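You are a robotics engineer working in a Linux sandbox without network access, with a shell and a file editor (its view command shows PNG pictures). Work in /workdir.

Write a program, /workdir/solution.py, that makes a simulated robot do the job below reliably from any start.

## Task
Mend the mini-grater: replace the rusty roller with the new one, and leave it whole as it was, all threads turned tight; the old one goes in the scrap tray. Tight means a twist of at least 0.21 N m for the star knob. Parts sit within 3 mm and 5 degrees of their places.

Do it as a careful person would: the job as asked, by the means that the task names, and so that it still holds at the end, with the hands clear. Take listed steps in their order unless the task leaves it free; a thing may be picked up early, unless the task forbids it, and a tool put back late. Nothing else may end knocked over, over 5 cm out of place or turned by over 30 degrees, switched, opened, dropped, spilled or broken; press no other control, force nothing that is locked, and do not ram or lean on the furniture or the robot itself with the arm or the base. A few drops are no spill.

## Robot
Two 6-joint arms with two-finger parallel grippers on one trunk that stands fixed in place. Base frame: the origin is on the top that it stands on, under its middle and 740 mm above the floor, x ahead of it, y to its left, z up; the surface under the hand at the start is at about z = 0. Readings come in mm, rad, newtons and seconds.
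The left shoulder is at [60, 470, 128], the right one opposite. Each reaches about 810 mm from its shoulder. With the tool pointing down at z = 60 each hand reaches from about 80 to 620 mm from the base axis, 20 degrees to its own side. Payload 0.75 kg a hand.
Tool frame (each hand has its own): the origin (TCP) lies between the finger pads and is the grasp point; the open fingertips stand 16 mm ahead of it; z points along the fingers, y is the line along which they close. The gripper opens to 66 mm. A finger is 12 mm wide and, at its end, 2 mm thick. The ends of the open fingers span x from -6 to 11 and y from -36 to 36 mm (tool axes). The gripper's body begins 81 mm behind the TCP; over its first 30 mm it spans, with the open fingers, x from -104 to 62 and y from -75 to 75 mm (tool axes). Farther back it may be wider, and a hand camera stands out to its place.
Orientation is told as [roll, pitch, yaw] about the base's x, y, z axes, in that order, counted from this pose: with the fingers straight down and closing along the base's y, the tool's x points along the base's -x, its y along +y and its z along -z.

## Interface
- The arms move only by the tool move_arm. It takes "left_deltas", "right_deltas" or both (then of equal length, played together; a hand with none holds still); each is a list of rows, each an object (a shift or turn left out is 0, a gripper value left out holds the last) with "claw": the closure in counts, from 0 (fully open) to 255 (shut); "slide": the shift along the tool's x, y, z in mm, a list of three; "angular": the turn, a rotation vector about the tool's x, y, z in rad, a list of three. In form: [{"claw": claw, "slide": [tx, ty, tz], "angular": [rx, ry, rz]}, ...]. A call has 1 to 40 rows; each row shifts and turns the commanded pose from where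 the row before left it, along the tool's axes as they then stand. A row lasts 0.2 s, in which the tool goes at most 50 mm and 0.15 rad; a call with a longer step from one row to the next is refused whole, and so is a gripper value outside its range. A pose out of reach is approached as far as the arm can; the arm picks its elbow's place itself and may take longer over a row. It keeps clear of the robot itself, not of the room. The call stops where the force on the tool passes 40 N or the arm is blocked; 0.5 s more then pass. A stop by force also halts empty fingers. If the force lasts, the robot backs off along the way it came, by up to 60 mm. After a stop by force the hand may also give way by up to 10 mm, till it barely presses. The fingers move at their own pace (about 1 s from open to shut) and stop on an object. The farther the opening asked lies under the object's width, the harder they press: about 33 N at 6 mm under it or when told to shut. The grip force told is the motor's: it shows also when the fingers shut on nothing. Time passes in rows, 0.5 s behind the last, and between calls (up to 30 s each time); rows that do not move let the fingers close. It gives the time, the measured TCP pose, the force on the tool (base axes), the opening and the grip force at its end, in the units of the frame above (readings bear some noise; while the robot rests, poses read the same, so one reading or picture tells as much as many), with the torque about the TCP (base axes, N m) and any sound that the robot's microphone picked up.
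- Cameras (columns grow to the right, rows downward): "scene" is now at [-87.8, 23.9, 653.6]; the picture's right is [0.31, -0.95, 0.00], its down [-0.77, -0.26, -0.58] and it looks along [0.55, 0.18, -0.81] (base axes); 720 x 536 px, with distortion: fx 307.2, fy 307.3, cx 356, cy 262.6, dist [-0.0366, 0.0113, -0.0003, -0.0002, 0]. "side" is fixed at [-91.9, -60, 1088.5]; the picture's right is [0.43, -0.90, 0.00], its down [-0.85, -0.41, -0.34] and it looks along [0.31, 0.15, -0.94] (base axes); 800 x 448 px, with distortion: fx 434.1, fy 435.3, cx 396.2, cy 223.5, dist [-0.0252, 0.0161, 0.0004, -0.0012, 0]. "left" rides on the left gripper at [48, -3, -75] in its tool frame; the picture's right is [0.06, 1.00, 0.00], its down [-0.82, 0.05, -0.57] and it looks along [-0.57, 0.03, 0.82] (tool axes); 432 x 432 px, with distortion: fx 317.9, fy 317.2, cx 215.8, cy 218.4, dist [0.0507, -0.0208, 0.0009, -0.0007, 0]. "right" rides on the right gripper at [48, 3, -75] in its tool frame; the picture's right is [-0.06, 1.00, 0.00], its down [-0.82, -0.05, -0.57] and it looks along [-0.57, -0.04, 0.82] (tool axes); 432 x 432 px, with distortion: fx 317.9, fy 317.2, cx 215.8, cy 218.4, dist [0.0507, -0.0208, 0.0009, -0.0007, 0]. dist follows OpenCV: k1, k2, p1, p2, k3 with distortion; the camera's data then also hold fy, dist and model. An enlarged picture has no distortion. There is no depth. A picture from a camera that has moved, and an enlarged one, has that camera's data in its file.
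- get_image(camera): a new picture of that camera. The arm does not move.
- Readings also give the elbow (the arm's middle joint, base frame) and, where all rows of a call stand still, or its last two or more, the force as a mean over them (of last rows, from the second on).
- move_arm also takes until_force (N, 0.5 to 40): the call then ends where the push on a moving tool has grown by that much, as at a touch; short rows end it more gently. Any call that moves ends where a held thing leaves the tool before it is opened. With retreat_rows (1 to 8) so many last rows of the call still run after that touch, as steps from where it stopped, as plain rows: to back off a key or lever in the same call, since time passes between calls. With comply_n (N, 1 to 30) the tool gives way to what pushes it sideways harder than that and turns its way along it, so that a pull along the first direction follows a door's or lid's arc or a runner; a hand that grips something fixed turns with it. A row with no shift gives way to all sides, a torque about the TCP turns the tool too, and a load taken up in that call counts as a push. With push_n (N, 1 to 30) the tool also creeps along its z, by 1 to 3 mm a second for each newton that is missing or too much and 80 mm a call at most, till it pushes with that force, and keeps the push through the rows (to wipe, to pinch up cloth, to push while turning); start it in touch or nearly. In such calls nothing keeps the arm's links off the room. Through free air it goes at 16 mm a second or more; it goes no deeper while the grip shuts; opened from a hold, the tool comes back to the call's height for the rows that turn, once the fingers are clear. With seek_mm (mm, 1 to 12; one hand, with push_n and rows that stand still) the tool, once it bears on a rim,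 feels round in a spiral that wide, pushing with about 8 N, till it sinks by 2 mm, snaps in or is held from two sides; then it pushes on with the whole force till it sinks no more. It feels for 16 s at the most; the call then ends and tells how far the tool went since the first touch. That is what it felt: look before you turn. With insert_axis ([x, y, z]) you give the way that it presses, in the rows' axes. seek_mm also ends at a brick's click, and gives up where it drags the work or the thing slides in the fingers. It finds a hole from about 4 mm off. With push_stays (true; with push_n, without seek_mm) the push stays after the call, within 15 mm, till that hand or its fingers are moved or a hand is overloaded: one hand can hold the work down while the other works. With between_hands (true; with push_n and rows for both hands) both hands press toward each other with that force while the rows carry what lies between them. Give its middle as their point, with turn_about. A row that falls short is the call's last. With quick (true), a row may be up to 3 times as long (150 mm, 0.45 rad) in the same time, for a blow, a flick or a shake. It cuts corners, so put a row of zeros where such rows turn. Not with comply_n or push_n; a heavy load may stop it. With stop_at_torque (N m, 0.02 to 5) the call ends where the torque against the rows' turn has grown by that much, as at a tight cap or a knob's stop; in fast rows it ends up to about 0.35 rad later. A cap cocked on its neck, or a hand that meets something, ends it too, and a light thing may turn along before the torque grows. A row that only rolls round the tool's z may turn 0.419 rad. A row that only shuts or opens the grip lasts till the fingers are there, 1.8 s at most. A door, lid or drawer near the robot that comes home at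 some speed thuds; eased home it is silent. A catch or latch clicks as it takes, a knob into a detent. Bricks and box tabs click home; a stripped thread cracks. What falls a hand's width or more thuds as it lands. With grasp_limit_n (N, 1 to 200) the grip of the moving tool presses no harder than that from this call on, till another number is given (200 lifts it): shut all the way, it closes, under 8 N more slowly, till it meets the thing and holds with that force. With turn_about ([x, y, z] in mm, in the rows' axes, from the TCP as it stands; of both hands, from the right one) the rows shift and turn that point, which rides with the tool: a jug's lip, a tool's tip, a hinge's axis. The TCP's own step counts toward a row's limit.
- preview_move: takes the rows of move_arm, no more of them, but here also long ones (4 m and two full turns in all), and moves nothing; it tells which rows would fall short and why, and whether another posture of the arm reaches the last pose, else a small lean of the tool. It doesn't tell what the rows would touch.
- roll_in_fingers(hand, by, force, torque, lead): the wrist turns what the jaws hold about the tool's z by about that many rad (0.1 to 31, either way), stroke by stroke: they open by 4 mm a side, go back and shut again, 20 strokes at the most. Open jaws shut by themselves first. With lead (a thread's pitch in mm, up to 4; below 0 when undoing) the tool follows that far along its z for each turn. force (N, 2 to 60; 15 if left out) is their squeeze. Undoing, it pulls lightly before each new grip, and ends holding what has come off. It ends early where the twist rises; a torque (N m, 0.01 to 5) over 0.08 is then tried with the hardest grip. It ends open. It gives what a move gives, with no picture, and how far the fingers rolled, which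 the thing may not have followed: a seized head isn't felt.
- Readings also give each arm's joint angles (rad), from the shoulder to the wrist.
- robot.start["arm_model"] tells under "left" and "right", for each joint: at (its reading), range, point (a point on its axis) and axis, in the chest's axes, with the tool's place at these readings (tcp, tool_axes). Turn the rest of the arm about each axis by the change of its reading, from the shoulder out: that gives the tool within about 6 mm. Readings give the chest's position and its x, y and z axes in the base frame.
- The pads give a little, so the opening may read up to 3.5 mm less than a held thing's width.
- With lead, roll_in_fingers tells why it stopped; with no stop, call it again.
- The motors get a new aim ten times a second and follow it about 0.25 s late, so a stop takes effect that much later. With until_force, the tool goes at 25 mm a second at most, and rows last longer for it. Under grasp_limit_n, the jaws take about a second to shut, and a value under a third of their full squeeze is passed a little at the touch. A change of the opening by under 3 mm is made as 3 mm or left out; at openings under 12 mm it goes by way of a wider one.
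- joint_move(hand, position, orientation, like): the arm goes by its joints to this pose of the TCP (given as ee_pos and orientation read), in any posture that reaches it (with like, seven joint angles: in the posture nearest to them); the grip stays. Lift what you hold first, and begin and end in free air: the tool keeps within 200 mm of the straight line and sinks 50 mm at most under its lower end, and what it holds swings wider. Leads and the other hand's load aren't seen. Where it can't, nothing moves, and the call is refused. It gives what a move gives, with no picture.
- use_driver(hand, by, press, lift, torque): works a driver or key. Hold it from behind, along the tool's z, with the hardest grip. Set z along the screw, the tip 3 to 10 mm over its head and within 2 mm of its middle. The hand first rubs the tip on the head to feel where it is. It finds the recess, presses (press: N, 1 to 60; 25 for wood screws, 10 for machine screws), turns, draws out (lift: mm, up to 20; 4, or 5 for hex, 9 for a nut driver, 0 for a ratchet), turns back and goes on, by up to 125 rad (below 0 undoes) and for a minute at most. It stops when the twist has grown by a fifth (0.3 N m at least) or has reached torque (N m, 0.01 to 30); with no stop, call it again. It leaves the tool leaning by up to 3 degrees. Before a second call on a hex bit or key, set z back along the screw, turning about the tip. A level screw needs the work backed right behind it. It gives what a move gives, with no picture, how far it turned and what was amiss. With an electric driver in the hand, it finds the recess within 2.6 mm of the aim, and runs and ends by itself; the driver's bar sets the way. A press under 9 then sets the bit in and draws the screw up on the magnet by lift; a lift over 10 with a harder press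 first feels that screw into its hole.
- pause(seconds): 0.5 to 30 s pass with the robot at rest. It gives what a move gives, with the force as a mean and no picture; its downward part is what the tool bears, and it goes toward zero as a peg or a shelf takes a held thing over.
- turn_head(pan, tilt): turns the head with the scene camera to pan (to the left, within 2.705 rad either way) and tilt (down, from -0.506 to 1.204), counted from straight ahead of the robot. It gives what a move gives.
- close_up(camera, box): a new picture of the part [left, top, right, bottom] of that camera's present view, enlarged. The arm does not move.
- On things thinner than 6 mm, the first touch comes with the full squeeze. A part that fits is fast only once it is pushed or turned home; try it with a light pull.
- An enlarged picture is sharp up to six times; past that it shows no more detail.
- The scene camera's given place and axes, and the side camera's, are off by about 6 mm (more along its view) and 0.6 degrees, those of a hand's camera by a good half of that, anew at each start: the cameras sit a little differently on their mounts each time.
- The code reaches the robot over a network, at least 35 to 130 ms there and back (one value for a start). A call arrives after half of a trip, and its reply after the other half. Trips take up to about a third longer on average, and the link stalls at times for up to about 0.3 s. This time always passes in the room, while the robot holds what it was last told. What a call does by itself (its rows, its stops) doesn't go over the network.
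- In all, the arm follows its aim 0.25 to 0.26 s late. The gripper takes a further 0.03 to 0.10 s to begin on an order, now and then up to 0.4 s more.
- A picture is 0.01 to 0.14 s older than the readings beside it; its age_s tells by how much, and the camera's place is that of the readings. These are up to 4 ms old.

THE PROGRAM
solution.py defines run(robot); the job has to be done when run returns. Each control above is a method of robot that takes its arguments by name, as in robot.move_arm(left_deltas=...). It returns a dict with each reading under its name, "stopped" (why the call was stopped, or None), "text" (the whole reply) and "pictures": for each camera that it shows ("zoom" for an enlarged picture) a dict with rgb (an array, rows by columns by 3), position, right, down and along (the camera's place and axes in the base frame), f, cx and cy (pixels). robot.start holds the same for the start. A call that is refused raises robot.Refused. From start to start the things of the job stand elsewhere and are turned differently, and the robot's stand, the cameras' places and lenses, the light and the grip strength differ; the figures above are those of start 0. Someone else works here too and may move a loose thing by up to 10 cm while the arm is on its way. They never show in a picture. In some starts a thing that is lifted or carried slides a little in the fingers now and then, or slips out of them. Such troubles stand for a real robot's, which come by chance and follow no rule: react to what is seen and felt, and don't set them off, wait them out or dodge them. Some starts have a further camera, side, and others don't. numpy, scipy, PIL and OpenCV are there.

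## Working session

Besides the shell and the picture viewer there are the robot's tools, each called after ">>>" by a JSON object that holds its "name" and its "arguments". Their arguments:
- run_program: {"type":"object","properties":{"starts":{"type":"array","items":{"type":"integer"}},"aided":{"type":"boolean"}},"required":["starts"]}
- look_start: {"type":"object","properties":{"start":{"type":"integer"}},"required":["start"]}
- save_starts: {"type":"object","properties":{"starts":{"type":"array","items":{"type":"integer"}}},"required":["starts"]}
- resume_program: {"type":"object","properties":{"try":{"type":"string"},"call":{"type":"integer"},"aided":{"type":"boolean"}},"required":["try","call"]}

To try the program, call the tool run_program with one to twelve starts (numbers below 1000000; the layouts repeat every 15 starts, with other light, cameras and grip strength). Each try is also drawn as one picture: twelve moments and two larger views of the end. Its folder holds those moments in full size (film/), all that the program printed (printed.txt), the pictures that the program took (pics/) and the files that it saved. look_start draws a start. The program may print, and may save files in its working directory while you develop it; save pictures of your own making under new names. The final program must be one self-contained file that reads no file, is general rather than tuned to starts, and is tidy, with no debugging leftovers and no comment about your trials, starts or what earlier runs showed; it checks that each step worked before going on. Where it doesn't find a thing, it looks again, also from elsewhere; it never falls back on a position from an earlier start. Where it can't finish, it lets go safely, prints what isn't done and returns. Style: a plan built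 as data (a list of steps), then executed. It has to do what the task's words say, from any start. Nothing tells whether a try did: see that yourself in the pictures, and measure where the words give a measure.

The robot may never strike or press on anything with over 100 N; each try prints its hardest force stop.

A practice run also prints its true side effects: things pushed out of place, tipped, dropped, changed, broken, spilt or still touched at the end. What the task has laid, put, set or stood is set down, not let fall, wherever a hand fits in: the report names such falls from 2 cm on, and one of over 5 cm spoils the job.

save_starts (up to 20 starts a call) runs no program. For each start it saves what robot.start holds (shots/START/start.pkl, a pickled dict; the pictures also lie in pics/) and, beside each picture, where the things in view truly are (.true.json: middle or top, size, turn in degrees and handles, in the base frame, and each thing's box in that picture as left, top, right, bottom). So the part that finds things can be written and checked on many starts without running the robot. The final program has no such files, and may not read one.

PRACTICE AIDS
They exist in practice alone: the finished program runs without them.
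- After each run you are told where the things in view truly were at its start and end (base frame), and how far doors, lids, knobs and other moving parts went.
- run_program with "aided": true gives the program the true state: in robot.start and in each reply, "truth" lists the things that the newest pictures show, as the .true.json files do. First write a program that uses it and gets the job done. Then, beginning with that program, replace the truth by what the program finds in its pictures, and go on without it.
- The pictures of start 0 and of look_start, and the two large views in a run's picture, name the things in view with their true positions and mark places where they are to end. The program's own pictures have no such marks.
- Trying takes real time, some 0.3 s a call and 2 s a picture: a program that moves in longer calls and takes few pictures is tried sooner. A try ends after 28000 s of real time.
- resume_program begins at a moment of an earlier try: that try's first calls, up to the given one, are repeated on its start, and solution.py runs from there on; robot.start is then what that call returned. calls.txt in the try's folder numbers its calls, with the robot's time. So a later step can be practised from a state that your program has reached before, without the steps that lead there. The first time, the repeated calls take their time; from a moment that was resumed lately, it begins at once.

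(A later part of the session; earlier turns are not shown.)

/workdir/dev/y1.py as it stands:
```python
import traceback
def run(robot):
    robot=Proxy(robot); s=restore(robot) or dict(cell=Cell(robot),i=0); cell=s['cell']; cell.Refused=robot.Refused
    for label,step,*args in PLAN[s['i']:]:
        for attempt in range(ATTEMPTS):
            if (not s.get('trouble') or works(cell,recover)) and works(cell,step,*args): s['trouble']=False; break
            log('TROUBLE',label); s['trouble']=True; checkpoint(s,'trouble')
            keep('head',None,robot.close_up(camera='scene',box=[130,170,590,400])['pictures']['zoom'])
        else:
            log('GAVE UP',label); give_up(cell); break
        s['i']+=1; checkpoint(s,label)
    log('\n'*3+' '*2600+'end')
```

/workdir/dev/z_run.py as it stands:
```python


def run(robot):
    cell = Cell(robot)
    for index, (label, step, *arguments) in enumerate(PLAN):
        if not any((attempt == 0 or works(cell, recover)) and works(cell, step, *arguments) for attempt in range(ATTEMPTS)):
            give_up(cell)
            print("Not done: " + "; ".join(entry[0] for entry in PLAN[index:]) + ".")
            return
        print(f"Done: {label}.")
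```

```bash
cd /workdir; ls; ls dev; tail -40 runs/039_start123/printed.txt | cut -c1-250
```

```text
__pycache__
ckpt
dev
dev_v1
pics
runs
shots
solution.py
start0
a_geom.py
b_vision.py
ba.py
base0.py
c_shapes.py
ck.py
d_arm.py
dbg.py
e_cell.py
f_find.py
g_work.py
h_plan.py
lib.py
mk.sh
mock.py
mont.py
plot.py
t1.py
t10.py
t11.py
t12.py
t13.py
t14.py
t2.py
t3.py
t4.py
t5.py
t6.py
t7.py
t8.py
t9.py
tr.py
x1.py
x2.py
x3.py
x4.py
x5.py
x6.py
x7.py
x8.py
y1.py
y2.py
y3.py
y4.py
z_run.py
   find hopper [0.87 0.81 0.66 0.65 0.65] [  0.8    0.61 383.    23.74] [  0.67   0.47 459.    11.6 ]
   find hopper [0.76 0.7  0.7  0.68 0.68] [  0.57   0.37 470.     7.78] [  0.66   0.46 458.    12.32]
   find hopper [0.76 0.72 0.69 0.64 0.6 ] [  0.65   0.45 419.     6.41] [  0.72   0.52 474.     5.74]
   find hopper [0.63 0.56 0.53 0.52 0.52] [  0.66   0.46 435.     4.65] [  0.46   0.26 368.     4.72]
   find hopper [0.78 0.76 0.72 0.64 0.6 ] [  0.67   0.47 448.     4.97] [  0.72   0.52 419.     3.52]
   find hopper [0.74 0.71 0.67 0.66 0.58] [  0.69   0.52 351.    32.85] [  0.71   0.54 349.    32.52]
   find hopper [0.83 0.76 0.73 0.61 0.59] [  0.76   0.56 488.     4.01] [  0.68   0.48 433.    10.73]
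   find hopper [0.5  0.44 0.42 0.41 0.39] [  0.72   0.52 416.     4.41] [  0.43   0.23 431.     1.76]
   find hopper [0.57 0.57 0.55 0.5  0.43] [  0.53   0.33 493.    13.05] [  0.77   0.57 484.     2.14]
   find hopper [0.5  0.46 0.44 0.42 0.39] [  0.7   0.5 420.    4.5] [  0.37   0.17 406.    12.28]
   travel right [ 297.28 -329.85  280.43] [ 299.87 -214.74  240.  ]
   find hopper [0.87 0.74 0.73 0.73 0.68] [  0.82   0.62 300.     0.95] [  0.7    0.5  400.     3.58]
   grip choice hopper right 2.82 4 0 0 [ 0.  0. 66.]
   travel right [ 300.4  -218.25  240.64] [269.92  28.9  184.01] [269.92  28.9  181.01]
   sight hopper 0.34 243 0.58 0.5 [-10.16  -1.49  -4.15  -3.31  -0.57  -0.59]
   find hopper [0.63 0.63 0.54 0.48 0.46] [  0.66   0.6  187.    12.65] [  0.64   0.5  193.    49.81]
Trouble: the hopper is not where it was.
TROUBLE put on the hopper
== call 475 t 886.4 v 117 trouble
Trouble: the right arm does not reach [271.  30. 231.].
TROUBLE put on the hopper
== call 475 t 886.4 v 118 trouble
Trouble: the right arm does not reach [271.  30. 231.].
TROUBLE put on the hopper
== call 475 t 886.4 v 119 trouble
Trouble: the right arm does not reach [271.  30. 231.].
TROUBLE put on the hopper
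== call 475 t 886.4 v 120 trouble
Trouble: the right arm does not reach [271.  30. 231.].
TROUBLE put on the hopper
== call 475 t 886.4 v 121 trouble
GAVE UP put on the hopper
Trouble: the right arm does not reach [271.  30. 231.].
   travel right [270.61  29.71 185.56] [ 300. -330.  280.]
   travel left [297.97 333.19 280.23] [300. 330. 280.]
   travel right [ 297.48 -329.56  279.03] [ 300. -330.  280.]



                                                                                                                                                                                                                                                          
```

```bash
cd /workdir; wc -l dev/[a-h]_*.py dev/z_run.py dev/y1.py dev/dbg.py; cat dev/a_geom.py dev/b_vision.py
```

```text
   84 dev/a_geom.py
  318 dev/b_vision.py
  159 dev/c_shapes.py
  407 dev/d_arm.py
  309 dev/e_cell.py
  138 dev/f_find.py
  343 dev/g_work.py
  174 dev/h_plan.py
   10 dev/z_run.py
   12 dev/y1.py
   59 dev/dbg.py
 2013 total
import cv2
import numpy as np
from scipy.spatial import ConvexHull
from scipy.spatial.transform import Rotation

# ---------------------------------------------------------------- poses (4 x 4, mm and rad)

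DEG = np.pi / 180
UP = np.array([0.0, 0.0, 1.0])


def rot(vector):
    return cv2.Rodrigues(np.asarray(vector, float))[0]


def rotvec(matrix):
    return Rotation.from_matrix(matrix[:3, :3]).as_rotvec()


def pose(position=(0, 0, 0), rotation=None):
    T = np.eye(4)
    T[:3, 3] = position
    if rotation is not None:
        T[:3, :3] = rotation
    return T


def flat(position, yaw=0.0):
    return pose(position, rot([0, 0, yaw]))


def inv(T):
    return pose(-T[:3, :3].T @ T[:3, 3], T[:3, :3].T)


def apply(T, points):
    return np.asarray(points, float) @ T[:3, :3].T + T[:3, 3]


def nudged(T, step):
    """T shifted by step[:3] and turned about its own origin by step[3:], in the outer axes."""
    step = np.r_[step, np.zeros(6 - len(step))]
    return pose(T[:3, 3] + step[:3], rot(step[3:]) @ T[:3, :3])


def gap(A, B):
    """The step that nudges B onto A."""
    return np.r_[A[:3, 3] - B[:3, 3], rotvec(A[:3, :3] @ B[:3, :3].T)]


def raised(T, height):
    return nudged(T, [0, 0, height])


def heading(T, axis=0):
    return np.arctan2(T[1, axis], T[0, axis])


def tilt(T):
    """The angle between the pose's z axis and the vertical."""
    return np.arccos(np.clip(T[2, 2], -1, 1))


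def wrap(angle, period=2 * np.pi):
    return (angle + period / 2) % period - period / 2


def norm(vector):
    return float(np.linalg.norm(vector))


def unit(vectors):
    vectors = np.asarray(vectors, float)
    return vectors / np.maximum(np.linalg.norm(vectors, axis=-1, keepdims=True), 1e-9)


def spread(*sigmas):
    """Information matrix of a pose known to these sigmas (three in mm, three in degrees)."""
    return np.diag(1 / (np.array(sigmas, float) * [1, 1, 1, DEG, DEG, DEG]) ** 2)


def leeway(*sigmas):
    """The covariance that goes with spread."""
    return np.linalg.inv(spread(*sigmas))

# ---------------------------------------------------------------- fitting shapes to the edges in pictures

# Logarithmic lightness, red over green and yellow over blue: the usual values, and how far they vary.
COLOURS = {"green": ((4.6, -0.69, 0.02), (0.6, 0.2, 0.2)), "blue": ((4.8, -0.61, -0.81), (0.6, 0.2, 0.25)),
           "red": ((4.9, 0.9, 0.4), (0.6, 0.3, 0.25)), "rust": ((4.6, 0.38, 0.5), (0.6, 0.1, 0.18)),
           "wood": ((4.8, 0.23, 0.44), (0.5, 0.09, 0.13)), "beige": ((5.1, 0.06, 0.19), (0.4, 0.07, 0.09)),
           "yellow": ((4.9, 0.07, 0.6), (0.6, 0.09, 0.22)), "white": ((5.4, -0.02, -0.03), (0.35, 0.08, 0.1)),
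           "black": ((4.15, 0.0, -0.02), (0.35, 0.1, 0.1))}


class Shape:
    """Sample points on a thing's edges, and the convex solids with which it hides what is behind it."""

    def __init__(self, pitch=3.0):
        self.pitch = pitch
        self.points, self.tangents, self.tags = np.zeros((0, 3)), np.zeros((0, 3)), []
        self.barrels, self.solids = [], []

    def add(self, points, tangents, tag):
        self.points = np.vstack([self.points, points])
        self.tangents = np.vstack([self.tangents, unit(tangents) * np.ones_like(points)])
        self.tags += [tag] * len(points)

    def line(self, a, b):
        a, b = np.array(a, float), np.array(b, float)
        count = max(1, int(norm(b - a) / self.pitch))
        self.add(a + np.outer((np.arange(count) + 0.5) / count, b - a), b - a, ("line", tuple(a), tuple(b)))

    def outline(self, corners):
        for a, b in zip(corners, list(corners[1:]) + [corners[0]]):
            self.line(a, b)

    def rectangle(self, xs, ys, z):
        self.outline([(xs[0], ys[0], z), (xs[1], ys[0], z), (xs[1], ys[1], z), (xs[0], ys[1], z)])

    def ring(self, centre, axis, radius):
        u, v = np.eye(3)[(axis + 1) % 3], np.eye(3)[(axis + 2) % 3]
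        angles = np.linspace(0, 2 * np.pi, max(20, int(2 * np.pi * radius / self.pitch)), endpoint=False)
        cos, sin = np.cos(angles)[:, None], np.sin(angles)[:, None]
        self.add(centre + radius * (cos * u + sin * v), cos * v - sin * u, ("ring", tuple(centre), axis, radius))

    def hull(self, corners, grow=0.0):
        planes = np.unique(np.round(ConvexHull(np.array(corners, float)).equations, 5), axis=0)
        self.solids.append((planes[:, :3], grow - 0.2 - planes[:, 3]))

    def block(self, xs, ys, zs, edges="top sides foot"):
        self.hull([(x, y, z) for x in xs for y in ys for z in zs])
        if "top" in edges:
            self.rectangle(xs, ys, zs[1])
        if "foot" in edges:
            self.rectangle(xs, ys, zs[0])
        if "sides" in edges:
            for x in xs:
                for y in ys:
                    self.line((x, y, zs[0]), (x, y, zs[1]))

    def rounded(self, xs, ys, zs, radius):
        """A block with rounded edges, which show only where they make its outline."""
        inner = np.array([(x, y, z) for x in xs for y in ys for z in zs], float)
        outward = np.sign(inner - inner.mean(0))
        inner -= radius * outward
        self.hull(inner + 0.6 * radius * outward)
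        for a, b in [(k, k | bit) for k in range(8) for bit in (1, 2, 4) if not k & bit]:
            self.barrels.append((inner[a], inner[b], radius, unit(outward[a] + outward[b])))

    def cylinder(self, centre, axis, span, radius, edges="first last barrel"):
        ends = [np.array(centre, float) + np.eye(3)[axis] * s for s in span]
        u, v = np.eye(3)[(axis + 1) % 3], np.eye(3)[(axis + 2) % 3]
        self.hull([e + radius * (np.cos(a) * u + np.sin(a) * v) for e in ends for a in np.arange(16) * np.pi / 8])
        for name, end in zip(("first", "last"), ends):
            if name in edges:
                self.ring(end, axis, radius)
        if "barrel" in edges:
            self.barrels.append((ends[0], ends[1], radius, np.zeros(3)))

    def join(self, other, T=np.eye(4)):
        self.points = np.vstack([self.points, apply(T, other.points)])
        self.tangents = np.vstack([self.tangents, other.tangents @ T[:3, :3].T])
        self.tags += other.tags
        self.barrels += [(apply(T, a), apply(T, b), radius, T[:3, :3] @ facing) for a, b, radius, facing in other.barrels]
        for normals, offsets in other.solids:
            normals = normals @ T[:3, :3].T
            self.solids.append((normals, offsets + normals @ T[:3, 3]))
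        return self

    def entry(self, points, rays):
        """For rays from these points (all in the shape's frame): at what share of its length each meets a solid."""
        first = np.full(len(points), np.inf)
        for normals, offsets in self.solids:
            slack, rate = offsets - points @ normals.T, rays @ normals.T
            rate[np.abs(rate) < 1e-9] = 1e-9
            reach = slack / rate
            enter = np.where(rate < 0, reach, 0).max(1).clip(0)
            leave = np.where(rate > 0, reach, 1).min(1).clip(None, 1)
            first = np.where(enter < leave, np.minimum(first, enter), first)
        return first

    def hides(self, points, eye):
        return np.isfinite(self.entry(points, eye - points))

    def bulk(self):
        """Points that stand for the shape where it has to keep clear of others."""
        points = [self.points[::3]]
        for a, b, radius, _ in self.barrels:
            u = unit(np.cross(b - a, [0.6, 0, 0.8]))
            for angle in np.arange(8) * np.pi / 4:
                points.append(np.linspace(a, b, 8) + radius * rot(unit(b - a) * angle) @ u)
        return np.vstack(points)

    def edges_from(self, eye):
        """Points, tangents and tags of the sharp edges and of the barrels' outlines for this eye."""
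        points, tangents, tags = [self.points], [self.tangents], list(self.tags)
        for a, b, radius, facing in self.barrels:
            axis = unit(b - a)
            out = eye - a - axis * ((eye - a) @ axis)
            if norm(out) < 1.2 * radius:
                continue
            cos = radius / norm(out)
            count = max(2, int(norm(b - a) / self.pitch))
            along = a + np.outer((np.arange(count) + 0.5) / count, b - a)
            for side in (1, -1):
                normal = cos * unit(out) + side * np.sqrt(1 - cos ** 2) * np.cross(axis, unit(out))
                if normal @ facing < 0.7 * norm(facing):
                    continue
                points.append(along + radius * normal)
                tangents.append(np.tile(axis, (count, 1)))
                tags += [("barrel", tuple(a), tuple(b), radius)] * count
        return np.vstack(points), np.vstack(tangents), tags


class View:
    """A picture without distortion, with the pose of its camera and the things known to stand in it."""

    def __init__(self, picture):
        self.rgb, self.f = picture["rgb"], float(picture["f"])
        self.centre = np.array([picture["cx"], picture["cy"]], float)
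        if picture.get("dist") is not None:
            given = np.array([[self.f, 0, self.centre[0]], [0, picture["fy"], self.centre[1]], [0, 0, 1]])
            wanted = np.array([[self.f, 0, self.centre[0]], [0, self.f, self.centre[1]], [0, 0, 1]])
            self.rgb = cv2.undistort(self.rgb, given, np.array(picture["dist"], float), None, wanted)
        axes = Rotation.from_matrix(np.column_stack([picture[k] for k in ("right", "down", "along")])).as_matrix()
        self.told = pose(picture["position"], axes)
        self.T = self.told.copy()
        self.size = np.array(self.rgb.shape[1::-1])
        self.screens = []
        level = np.log(cv2.GaussianBlur(self.rgb.astype(np.float32), (0, 0), 0.8) + 25)
        light = level.mean(2)
        red, green, blue = [cv2.GaussianBlur(level[..., k], (0, 0), 0.6) for k in range(3)]
        channels = np.dstack([light, 1.2 * (red - green), 1.2 * (0.5 * (red + green) - blue)])
        self.colours = cv2.GaussianBlur(channels / np.float32([1, 1.2, 1.2]), (0, 0), 1.5)
        self.slopes = [cv2.Sobel(channels, cv2.CV_32F, k, 1 - k, ksize=3) / 8 for k in (1, 0)]
        self.grain = max(0.003, 2.0 * float(np.median(np.linalg.norm(self.slopes[0][::3, ::3], axis=2))))
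        self.maps = {}

    def project(self, points):
        local = (np.asarray(points, float) - self.T[:3, 3]) @ self.T[:3, :3]
        depth = np.maximum(local[..., 2:], 1.0)
        return self.f * local[..., :2] / depth + self.centre, depth[..., 0]

    def box(self, points=None, margin=25):
        """The part of the picture that holds these points; all of it if none are given."""
        if points is None:
            return [0, 0, *self.size.tolist()]
        pixels = self.project(points)[0]
        share = np.clip(((np.ptp(pixels, axis=0) + 2 * margin) / self.size).max(), 5 * margin / self.size.max(), 1)
        half = self.size * max(share, 1 / 6) / 2
        middle = np.clip((pixels.min(0) + pixels.max(0)) / 2, half, self.size - half)
        return np.r_[middle - half, middle + half].astype(int).tolist()

    def inside(self, pixels, margin=4):
        return np.all((pixels > margin) & (pixels < self.size - 1 - margin), -1)

    def likeness(self, colour, points):
        """How well the picture shows that colour at these points, from 0 to 1."""
        pixels = self.project(points)[0]
        cells = np.clip(np.round(pixels).astype(int), 0, self.size - 1)
        usual, scatter = COLOURS[colour]
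        return np.exp(-0.5 * np.sum(((self.colours[cells[..., 1], cells[..., 0]] - usual) / scatter) ** 2, -1)) * self.inside(pixels)

    def visible(self, shape, T):
        """The edge samples of the shape at T that this view shows, in the shape's frame."""
        eye = apply(inv(T), self.T[:3, 3])
        points, tangents, tags = shape.edges_from(eye)
        pixels, depth = self.project(apply(T, points))
        keep = np.flatnonzero(self.inside(pixels) & (depth > 15))
        keep = keep[np.linalg.norm(np.cross(unit(eye - points[keep]), tangents[keep]), axis=1) > 0.25]
        keep = keep[~shape.hides(points[keep], eye)]
        for screen, S in self.screens:
            keep = keep[~screen.hides(apply(inv(S) @ T, points[keep]), apply(inv(S), self.T[:3, 3]))]
        return points[keep], tangents[keep], [tags[k] for k in keep]

    def share(self, shape, T):
        """How much of what the shape at T turns to the camera is in the picture and not hidden by other things."""
        eye = apply(inv(T), self.T[:3, 3])
        return len(self.visible(shape, T)[0]) / max(1, np.sum(~shape.hides(shape.edges_from(eye)[0], eye)))

    def across(self, points, tangents):
        """Pixels of edge points, the edges' normals in the picture, and pixels per mm of shift along those."""
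        pixels, depth = self.project(points)
        run = unit(self.project(points + 0.1 * tangents)[0] - pixels)
        normals = np.column_stack([-run[:, 1], run[:, 0]])
        slant = -np.sum(normals * (pixels - self.centre), 1) / self.f
        return pixels, normals, np.column_stack([normals, slant]) @ self.T[:3, :3].T * (self.f / depth)[:, None]

    def crossings(self, pixels, normals, reach):
        """Offsets (px) and strengths (0 to 1) of the picture's edges along each normal."""
        steps = np.arange(-reach - 1, reach + 2, dtype=np.float32)
        nx, ny = normals[:, 0, None, None], normals[:, 1, None, None]
        slope = []
        for shift in (-1.5, 0, 1.5):
            u = (pixels[:, :1] + normals[:, :1] * steps - shift * normals[:, 1:]).astype(np.float32)
            v = (pixels[:, 1:] + normals[:, 1:] * steps + shift * normals[:, :1]).astype(np.float32)
            slope.append([cv2.remap(s, u, v, cv2.INTER_LINEAR) for s in self.slopes])
        du, dv = np.mean(slope, 0)
        cross, along = np.linalg.norm(du * nx + dv * ny, axis=2), np.linalg.norm(dv * nx - du * ny, axis=2)
        before, here, after = cross[:, :-2], cross[:, 1:-1], cross[:, 2:]
        peak = (here > before) & (here >= after)
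        offsets = steps[1:-1] + np.clip(0.5 * (after - before) / np.maximum(2 * here - before - after, 1e-6), -0.5, 0.5)
        clear = np.maximum(here - 1.5 * along[:, 1:-1] - 0.5 * self.grain, 0)
        return offsets, peak * clear / (clear + 3 * self.grain)

    def edge_maps(self, blur):
        """For eight directions, how near each pixel is to an edge that runs across that direction."""
        if blur not in self.maps:
            shrink = max(1, blur // 2)
            maps = []
            for angle in np.arange(8) * np.pi / 8:
                cos, sin = np.float32(np.cos(angle)), np.float32(np.sin(angle))
                cross = np.linalg.norm(self.slopes[0] * cos + self.slopes[1] * sin, axis=2)
                along = np.linalg.norm(self.slopes[1] * cos - self.slopes[0] * sin, axis=2)
                clear = np.maximum(cross - 2.5 * along - self.grain, 0)
                near = cv2.dilate(cv2.blur(clear / (clear + 3 * self.grain), (3, 3)), np.ones((blur | 1, blur | 1)))
                near = cv2.GaussianBlur(near[::shrink, ::shrink], (0, 0), 0.4 * blur / shrink)
                maps.append(near - 0.7 * cv2.blur(near, (15, 15)))
            self.maps[blur] = np.array(maps), shrink
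        return self.maps[blur]


class Fit:
    """A fitted pose; score is the share of the shape's visible edges that lie on edges of the pictures."""

    def __init__(self, T, information, score, count):
        self.T, self.information, self.score, self.count = T, information, score, count


def refine(shape, T, views, prior, reach=8.0, centre=None):
    """Pulls the shape's edges onto those in the views, from T on; the prior holds it to centre."""
    centre = T if centre is None else centre
    information, score, count = prior, 0.0, 0
    widths = np.r_[np.geomspace(reach / 2, 1.0, 8), 1.0, 0.8, 0.8]
    for round_, width in enumerate(widths):
        if round_ % 4 == 0:
            samples = [view.visible(shape, T)[:2] for view in views]
        information, pull = prior.copy(), prior @ gap(centre, T)
        hits = []
        for view, (points, tangents) in zip(views, samples):
            if len(points) < 6:
                continue
            world = apply(T, points)
            pixels, normals, rate = view.across(world, tangents @ T[:3, :3].T)
            offsets, strength = view.crossings(pixels, normals, int(2.5 * width + 1))
            weights = strength ** 2 * np.exp(-0.5 * (offsets / width) ** 2)
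            total = weights.sum(1)
            miss = (weights * offsets).sum(1) / np.maximum(total, 1e-9)
            trust = total / (total + 0.08)
            jacobian = np.hstack([rate, np.cross(world - T[:3, 3], rate)])
            weighted = jacobian.T * trust / (1.0 + 0.25 * width ** 2) * min(1.0, 120 / len(points))
            information += weighted @ jacobian
            pull += weighted @ miss
            hits.append(np.minimum(1, 2 * (strength * (np.abs(offsets) < 1.5)).max(1)))
        T = nudged(T, np.linalg.solve(information, pull))
        count = sum(len(h) for h in hits)
        score = float(np.concatenate(hits).mean()) if hits else 0.0
    return Fit(T, information, score, count)


def rank(shape, T, view, steps, blur):
    """How well the shape lies on the view's edges when nudged from T by each of the steps."""
    points, tangents, _ = view.visible(shape, T)
    if len(points) < 6:
        return np.zeros(len(steps))
    pick = np.linspace(0, len(points) - 1, min(len(points), 250)).astype(int)
    arms, tangents = points[pick] @ T[:3, :3].T, tangents[pick] @ T[:3, :3].T
    maps, shrink = view.edge_maps(blur)
    scores = []
    for chunk in np.array_split(steps, 1 + len(steps) // 1000):
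        turns = Rotation.from_rotvec(chunk[:, 3:]).as_matrix().transpose(0, 2, 1)
        world = arms @ turns + (T[:3, 3] + chunk[:, :3])[:, None]
        pixels = view.project(world)[0]
        run = view.project(world + tangents @ turns)[0] - pixels
        bins = np.round(np.arctan2(run[..., 0], -run[..., 1]) / (np.pi / 8)).astype(int) % 8
        cells = np.clip(np.round(pixels / shrink).astype(int), 0, np.array(maps.shape[:0:-1]) - 1)
        scores.append((maps[bins, cells[..., 1], cells[..., 0]] * view.inside(pixels)).mean(1))
    return np.concatenate(scores)


def search(shape, T, views, prior, tries=3000, keep=5):
    """Fits the shape where it may be well off T: draws poses from the prior and refines the best few."""
    random = np.random.default_rng(0)
    root = np.linalg.cholesky(np.linalg.inv(prior))
    draws = random.standard_normal((tries, 6)) * 1.2
    for blur, scatter in ((16, 0.25), (8, 0.1), (4, 0.0)):
        scores = sum(rank(shape, T, view, draws @ root.T, blur) for view in views)
        draws = draws[np.argsort(-scores)[:tries // 30]]
        if scatter:
            draws = np.repeat(draws, 20, 0) + scatter * random.standard_normal((20 * len(draws), 6))
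    probes = apply(inv(T), T[:3, 3] + 40 * np.eye(3))
    starts, marks = [T], []
    for draw in draws:
        start = nudged(T, root @ draw)
        mark = views[0].project(apply(start, probes))[0]
        if len(starts) <= keep and all(np.abs(mark - other).max() > 5 for other in marks):
            starts.append(start)
            marks.append(mark)
    fits = [refine(shape, start, views, prior, centre=T) for start in starts]
    return max(fits, key=lambda fit: fit.score - 0.002 * gap(fit.T, T) @ prior @ gap(fit.T, T))
```

```bash
cd /workdir; cat dev/c_shapes.py dev/d_arm.py
```

```text
# ---------------------------------------------------------------- the things (mm; x ahead, y along the grater)

BOARD = 12.0          # top of the work board
BOARD_HALF = 170, 430  # half its depth and width
STUD = 88.0           # the studs stand this far to either side of the grater's middle
SEAT = 81.0           # the clamp lies on the pillars at this height
TRAY_FLOOR = 4.0      # thickness of the scrap tray's floor
TIP = 16.0            # the fingertips stand this far ahead of the TCP
TIP_X = 3.7           # and their middle this far along the tool's x


def finger_shape(width):
    shape = Shape(1.0)
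    for side in (1, -1):
        def at(x, y, z):
            return x + TIP_X, side * (width / 2 + y), z
        shape.line(at(5, 0, TIP), at(-5, 0, TIP - 0.25))
        shape.line(at(-5, 0, TIP - 0.25), at(-18.3, 3.7, -20))
        shape.line(at(5, 1, TIP), at(11.4, 19, -20))
    return shape


def finger_screen(width):
    shape = Shape()
    for side in (1, -1):
        corners = [(5, 0, TIP), (-5, 0, TIP), (5, 1, TIP), (-5, 1, TIP), (17, 37, -55), (17, 6, -55), (-31, 7, -55), (-31, 37, -55)]
        shape.hull([(x + TIP_X, side * (width / 2 + y), z) for x, y, z in corners], grow=1.2)
        shape.hull([(x, side * (width / 2 + y), z) for x in (-20, 24) for y in (5, 40) for z in (-45, -80)], grow=1.2)
    return shape


def gripper_screen(width):
    shape = finger_screen(width)
    shape.block((-104, 66), (-75, 75), (-250, -78), "")
    return shape


def gripper_bulk(width):
    shape = Shape(2.5)
    for side in (1, -1):
        tip = [(x + TIP_X, side * (width / 2 + y), TIP) for x, y in ((5, 0), (5, 1.5), (-5, 1.5), (-5, 0))]
        root = [(x + TIP_X, side * (width / 2 + y), -55) for x, y in ((17, 6), (17, 37), (-31, 37), (-31, 7))]
        shape.outline(tip)
        for a, b in zip(tip, root):
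            shape.line(a, b)
    shape.rectangle((31, 66), (-22, 22), -63)
    for y in (25, 50, 75):
        shape.rectangle((-104, 62), (-y, y), -81)
    for x, z in ((-116, -95), (-128, -110)):
        shape.rectangle((x, 70), (-35, 35), z)
    return np.vstack([shape.bulk(), shape.points[np.isclose(shape.points[:, 2], TIP)]])


def frame_shape():
    shape = Shape(3)
    shape.rounded((-50.1, 134.6), (-115, 115), (17.5, 25.6), 2.5)
    for side in (1, -1):
        shape.rounded((-23.7, 23.7), sorted((side * 41.3, side * 99.9)), (21, 71.5), 2)
        shape.block((-23.7, 23.7), sorted((side * 55.1, side * 99.9)), (68.5, SEAT), "top sides")
        shape.cylinder((0, side * STUD, 0), 2, (SEAT, 107), 4.15, "barrel")
        for way in (1, -1):
            cheek = [(way * x, z) for x, z in ((23.7, 68.5), (23.7, SEAT), (8.9, SEAT), (6.3, 77.4), (6.3, 68.5))]
            shape.hull([(x, side * y, z) for x, z in cheek for y in (41.3, 55.1)])
            shape.outline([(x, side * 41.3, z) for x, z in cheek])
            for x, z in cheek[:4]:
                shape.line((x, side * 41.3, z), (x, side * 55.1, z))
    chute = [(-47.8, -40.2, 29.9), (16.8, -40.2, 45.2), (16.8, 40.2, 45.2), (-47.8, 40.2, 29.9)]
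    shape.outline(chute)
    shape.hull(chute + [(x, y, z - 1) for x, y, z in chute])
    motor = (94.5, 0, 60.6)
    shape.cylinder(motor, 1, (-64.2, 34.2), 34)
    shape.cylinder(motor, 1, (-82, -70), 34.6)
    shape.cylinder(motor, 1, (-88, 40), 28, "")
    shape.rectangle((81.6, 108.2), (-40.2, 10.3), 95.1)
    shape.rounded((15, 119), (40.7, 59.4), (20, 72.7), 4)
    shape.cylinder((12.5, 0, 51.4), 1, (31.3, 41), 9.7, "first barrel")
    return shape


def clamp_shape():
    shape = Shape(2.5)
    for side in (1, -1):
        shape.block((-28, 28), sorted((side * 40, side * 102)), (0.5, 10), "")
        shape.block(sorted((side * 23.5, side * 28)), (-41, 41), (0.5, 10), "")
        shape.ring((0, side * STUD, 10), 2, 4.35)
        for x in (-28, 28):
            shape.line((x, side * 102, 0.5), (x, side * 102, 10))
    for z in (0.5, 10):
        shape.rectangle((-28, 28), (-102, 102), z)
        shape.rectangle((-23.5, 23.5), (-40, 40), z)
    return shape


def hopper_shape():
    shape = Shape(2.5)
    for side in (1, -1):
        shape.block((-26, 26), sorted((side * 42, side * 102)), (0, 2), "")
        shape.block(sorted((side * 23.3, side * 26)), (-42.3, 42.3), (0, 75), "")
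        shape.block((-26, 26), sorted((side * 39.8, side * 42.3)), (0, 75), "")
        shape.ring((0, side * STUD, 2), 2, 4.5)
        shape.line((-26, side * 102, 2), (26, side * 102, 2))
        for x in (-26, 26):
            shape.line((x, side * 42.3, 2), (x, side * 102, 2))
            shape.line((x, side * 42.3, 2), (x, side * 42.3, 75))
    shape.rectangle((-26, 26), (-42.3, 42.3), 75)
    for z in (0, 75):
        shape.rectangle((-23.3, 23.3), (-39.8, 39.8), z)
    return shape


def knob_shape():
    def star(angles, z, inset=0.0):
        radius = 15.3 + 1.05 * np.cos(6 * angles) - inset
        return np.column_stack([radius * np.cos(angles), radius * np.sin(angles), np.full(len(angles), z)])

    shape = Shape(1.2)
    angles = np.arange(72) * 5 * DEG
    for z in (8.4, 21):
        shape.add(star(angles, z), star(angles + 0.01, z) - star(angles - 0.01, z), "star")
    shape.outline([(4.75 * np.cos(a), 4.75 * np.sin(a), 21) for a in angles[::12]])
    shape.cylinder((0, 0, 0), 2, (8.4, 21), 14.2, "")
    shape.cylinder((0, 0, 0), 2, (0, 8.4), 8.1, "first")
    for lobe in angles[:36:12]:
        shape.hull(np.vstack([star(lobe + np.array([-8, 8, 172, 188]) * DEG, z, 0.2) for z in (8.4, 21)]))
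    return shape


def roller_shape():
    shape = Shape(2)
    shape.cylinder((0, 0, 0), 1, (-37.4, 28.65), 21.25)
    shape.cylinder((0, 0, 0), 1, (28.65, 39), 16, "last")
    shape.cylinder((0, 0, 0), 1, (-53, 53), 5.8)
    return shape


def tray_shape():
    shape = Shape(3)
    corners = [(34, 63.5), (-34, 63.5), (-34, -63.5), (34, -63.5)]
    shape.outline([(x + 10 * np.cos(a), y + 10 * np.sin(a), 23.5) for k, (x, y) in enumerate(corners) for a in (k + np.arange(4) / 3) * np.pi / 2])
    for side in (1, -1):
        shape.block(sorted((side * 40, side * 44)), (-66, 66), (0, 23), "")
        shape.block((-36, 36), sorted((side * 69.5, side * 73.5)), (0, 23), "")
    return shape


def rest_shape():
    shape = Shape(3)
    shape.block((-28, 28), (-60, 60), (0, 5.5))
    for x in (-10, 10):
        for y in (-47, 47):
            shape.block((x - 3.5, x + 3.5), (y - 3.5, y + 3.5), (5.5, 34), "top sides")
    return shape


def board_shape():
    shape = Shape(8)
    shape.block(*[(-half, half) for half in BOARD_HALF], (-BOARD, 0), "top foot")
    return shape

# ---------------------------------------------------------------- an arm

class Trouble(Exception):
    """A step did not work out."""


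DOWNWARD = np.diag([-1.0, 1.0, -1.0])
JOINTS = [0, 1, 3, 4, 5, 6]
OPEN = 66.0
SUBSETS = [[joint for k, joint in enumerate((0, 2, 3, 4, 5)) if bits >> k & 1] for bits in range(1, 32)]


def tool(position, yaw, lean=0.0):
    """Fingers down; at yaw 0 the camera is on the robot's side; a lean tips the wrist toward the camera."""
    return pose(position, rot([0, 0, yaw]) @ DOWNWARD @ rot([0, -lean, 0]))


def claw(width):
    return int(np.clip(round(255 * (1 - width / OPEN)), 0, 255))


class Chain:
    """Kinematics of one arm."""

    def __init__(self, start, name):
        model = start["arm_model"][name]
        chest = pose(start["chest position"], Rotation.from_matrix(np.array(start["chest axes"]).T).as_matrix())
        self.at, self.range = np.array(model["at"])[JOINTS], np.array(model["range"])[JOINTS]
        self.points = apply(chest, np.array(model["point"])[JOINTS])
        self.axes = unit(np.array(model["axis"])[JOINTS] @ chest[:3, :3].T)
        self.tcp = chest @ pose(model["tcp"], Rotation.from_matrix(np.array(model["tool_axes"]).T).as_matrix())
        self.shoulder = self.points[1]

    def forward(self, q):
        T, axes, points = np.eye(4), [], []
        for axis, point, angle in zip(self.axes, self.points, q - self.at):
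            axes.append(T[:3, :3] @ axis)
            points.append(apply(T, point))
            turn = rot(axis * angle)
            T = T @ pose(point - turn @ point, turn)
        T = T @ self.tcp
        return T, np.vstack([np.cross(axes, T[:3, 3] - np.array(points)).T, np.array(axes).T])

    def solve(self, T, q=None):
        """Joint angles for T near q, or in the usual elbow-up posture; None if there are none."""
        if q is None:
            out = T[:3, 3] - self.shoulder
            q = np.array([self.axes[0, 2] * np.arctan2(out[1], out[0]), 0.1, 1.3, 0.0, 1.7, 0.0])
            here, jacobian = self.forward(q)
            q[5] = wrap(heading(T, 1) - heading(here, 1)) * np.sign(jacobian[5, 5])
        q = np.array(q, float)
        for _ in range(40):
            here, jacobian = self.forward(q)
            step = np.linalg.lstsq(jacobian, gap(T, here), rcond=None)[0]
            q += step * min(1.0, 0.3 / max(np.abs(step).max(), 1e-12))
            if np.abs(step).max() < 1e-6:
                return q
        return None

    def reaches(self, T, margin=0.1):
        q = self.solve(T)
        return q is not None and q[2] > 0.42 + margin and np.all(np.abs(q - self.range.mean(1)) < np.ptp(self.range, axis=1) / 2 - margin)


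class Hand:
    """One arm with its gripper and camera. Poses handed in and out are true ones, not the motors' readings."""

    FRICTION = np.array([2.5, 6, 7, 4, 3, 3]) * 1e-3

    def __init__(self, robot, name):
        self.robot, self.name, self.side = robot, name, 1 if name == "left" else -1
        self.chain = Chain(robot.start, name)
        self.load = None
        self.take(robot.start)
        self.aim = self.read.copy()
        self.mount = np.eye(4)
        self.errors = np.zeros(9)
        self.covariance = np.diag(np.r_[np.full(6, 2.2 * DEG), 6, 6, 3] ** 2)
        self.sightings = []
        self.local = np.zeros(6), self.q
        self.lens = View(robot.start["pictures"][name])
        self.lens.in_hand = inv(self.read) @ self.lens.told

    def take(self, reply):
        def get(key):
            return np.array(reply[f"{self.name}_{key}"], float)
        self.read = pose(get("ee_pos"), Rotation.from_euler("xyz", get("orientation")).as_matrix() @ DOWNWARD)
        angles = get("joint angles")[JOINTS]
        solved = self.chain.solve(self.read, angles)
        self.q = angles if solved is None else solved
        self.width, self.squeeze = float(get("width")), float(get("gripper_force"))
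        self.force, self.moment = get("wrist_force"), get("moment")
        self.stopped, self.text = reply["stopped"], reply["text"]

    def holds(self):
        return self.load is not None and abs(self.width - self.load.width) < 4

    # -- where the hand truly is

    def modelled(self, q, errors):
        return nudged(self.chain.forward(q + errors[:6])[0], errors[6:])

    def nearby(self, q):
        residual, there = self.local
        return residual * np.exp(-np.sum(((q - there) / [0.4, 0.4, 0.6, 0.6, 0.6, 3.0]) ** 2))

    @property
    def pose(self):
        return nudged(self.modelled(self.q, self.errors), self.nearby(self.q))

    @property
    def doubt(self):
        """Covariance of the hand's pose."""
        jacobian = np.hstack([self.chain.forward(self.q)[1], np.eye(6, 3)])
        return jacobian @ self.covariance @ jacobian.T + leeway(1.2, 1.2, 1.5, 0.4, 0.4, 0.4)

    def joints_for(self, T):
        q = self.chain.solve(T)
        for _ in range(2):
            if q is not None:
                q = self.chain.solve(nudged(T, -self.nearby(q - self.errors[:6]) - np.r_[self.errors[6:], 0, 0, 0]), q)
        if q is None:
            raise Trouble(f"the {self.name} arm does not reach {np.round(T[:3, 3])}")
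        return q - self.errors[:6]

    def learn(self, seen, covariance):
        """Takes in a sighting of the hand's true pose: refits the joints' offsets and the arm's foot."""
        play = leeway(0.8, 0.8, 1.0, 0.25, 0.25, 0.25)
        self.sightings = [s for s in self.sightings if np.abs(s[0] - self.q).max() > 0.05]
        self.sightings.append((self.q, seen, np.linalg.inv(covariance + play)))
        for _ in range(4):
            information = np.diag(1 / np.r_[np.full(6, 2.2 * DEG), 6, 6, 3] ** 2)
            pull = -information @ self.errors
            for q, T, weight in self.sightings:
                jacobian = np.hstack([self.chain.forward(q + self.errors[:6])[1], np.eye(6, 3)])
                miss = gap(T, self.modelled(q, self.errors))
                trust = 1.0 if len(self.sightings) < 3 else 1 / (1 + miss @ weight @ miss / 25)
                information += trust * jacobian.T @ weight @ jacobian
                pull += trust * jacobian.T @ weight @ miss
            self.covariance = np.linalg.inv(information)
            self.errors = self.errors + self.covariance @ pull
        self.local = play @ np.linalg.solve(play + covariance, gap(seen, self.modelled(self.q, self.errors))), self.q

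    # -- moving

    def play(self, steps, **options):
        """Commands (pose as the motors count, opening or None) pairs, a row each unless that is too long."""
        rows, aim = [], self.aim
        for T, width in steps:
            begin, way = aim, gap(T, aim)
            count = int(max(1, np.ceil(norm(way[:3]) / 45), np.ceil(norm(way[3:]) / (0.14 if norm(way[3:] @ T[:3, :2]) > 1e-6 else 0.41))))
            for k in range(1, count + 1):
                step, aim = inv(aim), nudged(begin, way * k / count)
                step = step @ aim
                rows.append(({"slide": step[:3, 3].tolist(), "angular": rotvec(step).tolist()}, aim))
                if width is not None:
                    rows[-1][0]["claw"] = claw(width)
        for first in range(0, len(rows), 40):
            batch = rows[first:first + 40]
            self.take(self.robot.move_arm(**{f"{self.name}_deltas": [row for row, _ in batch]}, **options))
            self.aim = self.read.copy() if self.stopped else batch[-1][1]
            if self.stopped:
                log("   stop:", self.stopped)
                break

    def aim_for(self, q, way):
        """The aim that brings the joints to q, each moving the given way (0: resting within its friction)."""
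        lead = way * self.FRICTION
        lead[1] += (way[1] - 1) / 2 * max(0.0, self.radius(self.chain.forward(q)[0]) / 12000 - 0.006)
        return self.chain.forward(q + lead)[0]

    def radius(self, T):
        return norm((T[:3, 3] - self.chain.shoulder)[:2])

    def line_to(self, q, pace):
        """Aims that lead the tool on a straight line to the pose of these joint angles."""
        shift = self.chain.forward(q)[0][:3, 3] - self.read[:3, 3]
        turns = np.abs(q - self.q)
        count = int(max(1, np.ceil(norm(shift) / pace), np.ceil(turns[:5].max() / 0.1), np.ceil(turns[5] / 0.14)))
        aims, last = [], self.q
        for share in np.arange(1, count + 1) / count:
            between = self.q + share * (q - self.q)
            here = self.chain.solve(pose(self.read[:3, 3] + share * shift, self.chain.forward(between)[0][:3, :3]), between)
            here = between if here is None else here
            aims.append(self.aim_for(here, np.clip((here - last) * count / 0.004, -1, 1)))
            last = here
        return aims

    def steer(self, aims, q, width=None, trust=0.5):
        """Plays aims that are meant to end at q; what is left over corrects the idea of where the aim lies."""
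        self.play([(aim, width) for aim in aims])
        if self.load and not self.holds():
            part, self.load = self.load, None
            part.T, part.sure = self.pose @ part.grip, False
            self.fingers(part.opening)
            raise Trouble(f"the {part.name} slipped out of the fingers")
        if self.stopped:
            raise Trouble(f"the {self.name} arm was stopped: {self.stopped}")
        miss = gap(self.read, self.chain.forward(q)[0])
        if norm(miss[:3]) < 15:
            self.aim = nudged(self.aim, trust * miss)

    def go(self, T, pace=25.0, width=None, trust=0.5):
        q = self.joints_for(T)
        self.steer(self.line_to(q, pace), q, width, trust)

    def move(self, T, pace=25.0, width=None, within=6.0):
        """Goes to T through free air."""
        for _ in range(4):
            self.go(T, pace, width)
            if norm(gap(T, self.pose)[:3]) < within:
                return
        if norm(gap(T, self.pose)[:3]) > 12:
            raise Trouble(f"the {self.name} arm falls short of {np.round(T[:3, 3])}")

    def fingers(self, width):
        self.play([(self.aim, width)])

    def relax(self):
        """Takes the push out of the arm where it stands."""
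        self.steer([self.aim_for(self.q, np.zeros(6))], self.q, trust=0)

    @property
    def push(self):
        """The upward force on the tool that the shoulder feels, its friction included."""
        swing = self.chain.forward(self.q)[1][:3, 1]
        return swing @ self.force / swing[2]

    def astray(self, T, point):
        """How far a point of the tool would miss its place at T if the shoulder alone made up the height.

        Gives that step (x, y and three turns) and what each of the other joints does to it."""
        q = self.joints_for(T)
        there, jacobian = self.chain.forward(q)
        jacobian[:3] += np.cross(jacobian[3:].T, there[:3, :3] @ point).T
        jacobian -= np.outer(jacobian[:, 1], jacobian[2] / jacobian[2, 1])
        jacobian = jacobian[[0, 1, 3, 4, 5]]
        return jacobian @ (q - self.q), jacobian

    def line_up(self, T, point=(0, 0, 0), within=0.5, tries=20):
        """Sets all joints but the shoulder for T, so that sinking by the shoulder leads there."""
        scale = within * np.array([1, 1, 1.2 * DEG, 1.2 * DEG, 0.5 * DEG])
        for count in range(tries):
            miss, jacobian = self.astray(T, point)
            miss, jacobian = miss / scale, jacobian / scale[:, None]
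            if max(norm(miss[:2]), norm(miss[2:4]), abs(miss[4])) < 1 + count / tries:
                log("   lined up in", count, miss * scale / [1, 1, DEG, DEG, DEG])
                return True
            options = []
            for joints in SUBSETS:
                step = np.zeros(6)
                step[joints] = np.linalg.lstsq(jacobian[:, joints], miss, rcond=None)[0]
                options.append((np.sum((miss - jacobian @ step) ** 2) + 0.25 * len(joints), step))
            step = min(options, key=lambda option: option[0])[1]
            self.steer([self.aim_for(self.q + step, np.sign(step))], self.q + step)
        log("   not lined up", miss * scale / [1, 1, DEG, DEG, DEG])
        return False

    def hover(self, T, height):
        """The pose from which the shoulder alone lowers the tool by that height to T."""
        q = self.joints_for(T)
        q[1] -= height / self.radius(T)
        return nudged(self.modelled(q, self.errors), self.nearby(q))

    def sink(self, depth):
        """Lowers the tool by the shoulder alone, which leaves the other joints lined up."""
        q, way = self.q.copy(), np.eye(6)[1]
        shares = np.arange(1, np.ceil(depth / 3) + 1) / np.ceil(depth / 3)
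        self.steer([self.aim_for(q + way * share * depth / self.radius(self.read), way) for share in shares], q, trust=0)

    def arrive(self, T, within=0.6):
        """Goes the last centimetres to T, slowly and closely."""
        for _ in range(3):
            self.go(T, pace=6)
            if self.push > 20 or gap(self.pose, T)[2] > 9:
                self.relax()
                raise Trouble(f"something is in the {self.name} hand's way")
            self.line_up(T, within=within)
            if abs(gap(T, self.pose)[2]) < 2:
                break

    def lower(self, T, beyond):
        """Goes straight down to T and at most that far beyond, till the tool bears on something; tells how far above T."""
        left = height = gap(self.pose, T)[2]
        trail = []
        while height > -beyond - 8:
            height -= 6 if height > 4 else 4
            self.go(raised(T, height), pace=3, trust=0)
            before, left = left, gap(self.pose, T)[2]
            trail.append("%.1f,%.1f,%.1f|%d" % (*gap(self.pose, T)[:3], self.push))
            if self.push > 16 or left - height > 8 or (left < 1 and left - height > 3 and before - left < 1):
                break
        log("   lower", *trail)
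        self.relax()
        return gap(self.pose, T)[2]

    def draw(self, height, limit=24):
        """Lifts what the fingers hold straight up; gives up where it holds back harder than the limit."""
        start = self.pose
        trail = []
        for goal in np.arange(6, height + 14, 6):
            self.go(raised(start, goal), pace=3, trust=0)
            risen = gap(self.pose, start)[2]
            trail.append("%.1f,%.1f,%.1f|%d" % (*gap(self.pose, start)[:3], self.push))
            if risen > height or -self.push > limit or goal - risen > 11:
                break
        log("   draw", *trail)
        if risen < height:
            self.relax()
        return risen > height

    def twist_angle(self, q):
        return (self.q[5] - q[5]) * np.sign(self.chain.forward(q)[1][5, 5])

    def twist(self, q, angles, width=None, **options):
        """Turns the wrist alone, through these angles (anticlockwise from above) from the posture q."""
        spin = np.eye(6)[5] * np.sign(self.chain.forward(q)[1][5, 5])
        way = spin * np.sign(angles[-1] - (self.q - q) @ spin)
        first = [] if width is None else [(self.aim, width)]
        self.play(first + [(self.aim_for(q + angle * spin, way), None) for angle in angles], **options)
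        return (self.q - q) @ spin

    # -- looking

    def view(self, around=None):
        """A picture of the hand's camera, enlarged to the part that holds these points if any are given."""
        self.lens.T = self.pose @ self.lens.in_hand
        picture = self.robot.close_up(camera=self.name, box=self.lens.box(around))["pictures"]["zoom"]
        view = View(picture)
        view.in_hand = self.lens.in_hand = inv(self.mount) @ inv(self.read) @ view.told
        view.T = self.pose @ view.in_hand
        view.screens = [(finger_screen(self.width), self.pose)]
        keep("view", self, picture)
        return view

    def find_mount(self):
        """Finds how the camera sits on the gripper, from the fingers in its pictures."""
        fits, prior = [], spread(4, 4, 4, 0.35, 0.35, 0.35)
        for width in (30, 48, OPEN):
            self.play([(self.aim, width)] * 3)
            view = self.view()
            view.T, view.screens = inv(self.read) @ view.told, []
            fit = search(finger_shape(self.width), np.eye(4), [view], prior)
            if fit.score > 0.8:
                fits.append(fit)
        if len(fits) < 2:
            return False
        steps = np.array([gap(fit.T, np.eye(4)) for fit in fits])
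        weights = [fit.information - prior * (1 - 1 / len(fits)) for fit in fits]
        self.mount = nudged(np.eye(4), np.linalg.solve(sum(weights), sum(w @ s for w, s in zip(weights, steps))))
        log(self.name, "mount", show6(gap(self.mount, np.eye(4))), [round(f.score, 2) for f in fits])
        return True

    def carried(self, T):
        """How a step of the hand shifts, in the hand's belief, a thing that stands at T."""
        lever = np.eye(6)
        lever[:3, 3:] = np.cross(T[:3, 3] - self.pose[:3, 3], np.eye(3))
        return lever

    def doubt_at(self, T):
        """Covariance that the doubt about the hand's pose lends to a thing seen at T."""
        return self.carried(T) @ self.doubt @ self.carried(T).T

    def take_bearings(self, shape, T, view):
        """Corrects the hand's pose by its view of a shape that is known to stand at T."""
        prior = np.linalg.inv(self.doubt_at(T))
        fit = search(shape, T, [view], prior)
        seen = T @ inv(fit.T) @ self.pose
        log("   bearings", self.name, self.pose[:3, 3], round(fit.score, 2), fit.count, show6(gap(seen, self.pose)))
        if fit.score < 0.55 or fit.count < 60:
            return False
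        back = np.linalg.inv(self.carried(T))
        self.learn(seen, back @ np.linalg.inv(fit.information - 0.9 * prior) @ back.T)
        view.T = self.pose @ view.in_hand
        return True



class Head:
    """The camera on the head. What it sees of the grater fixes the frame in which all poses are counted."""

    def __init__(self, robot):
        self.robot, self.mount, self.seated = robot, np.eye(4), False
        self.lens = View(robot.start["pictures"]["scene"])

    def turn(self, pan, tilt=1.0):
        self.robot.turn_head(pan=pan, tilt=tilt)
        self.view()

    def view(self, around=None):
        picture = self.robot.close_up(camera="scene", box=self.lens.box(around, 10))["pictures"]["zoom"]
        view = View(picture)
        view.T = self.lens.T = view.told @ self.mount
        keep("head", None, picture)
        return view

    def doubt_at(self, T):
        """Covariance that the doubt about the camera's seat lends to a thing seen at T."""
        lever = np.eye(6)
        lever[:3, 3:] = np.cross(T[:3, 3] - self.lens.T[:3, 3], np.eye(3))
        return lever @ leeway(8, 8, 8, 0.6, 0.6, 0.6) @ lever.T * (not self.seated)

    def learn(self, correction):
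        """Takes in the move that brings what the camera sees to where it is."""
        self.mount = self.mount @ inv(self.lens.T) @ correction @ self.lens.T
        self.lens.T, self.seated = correction @ self.lens.T, True
```

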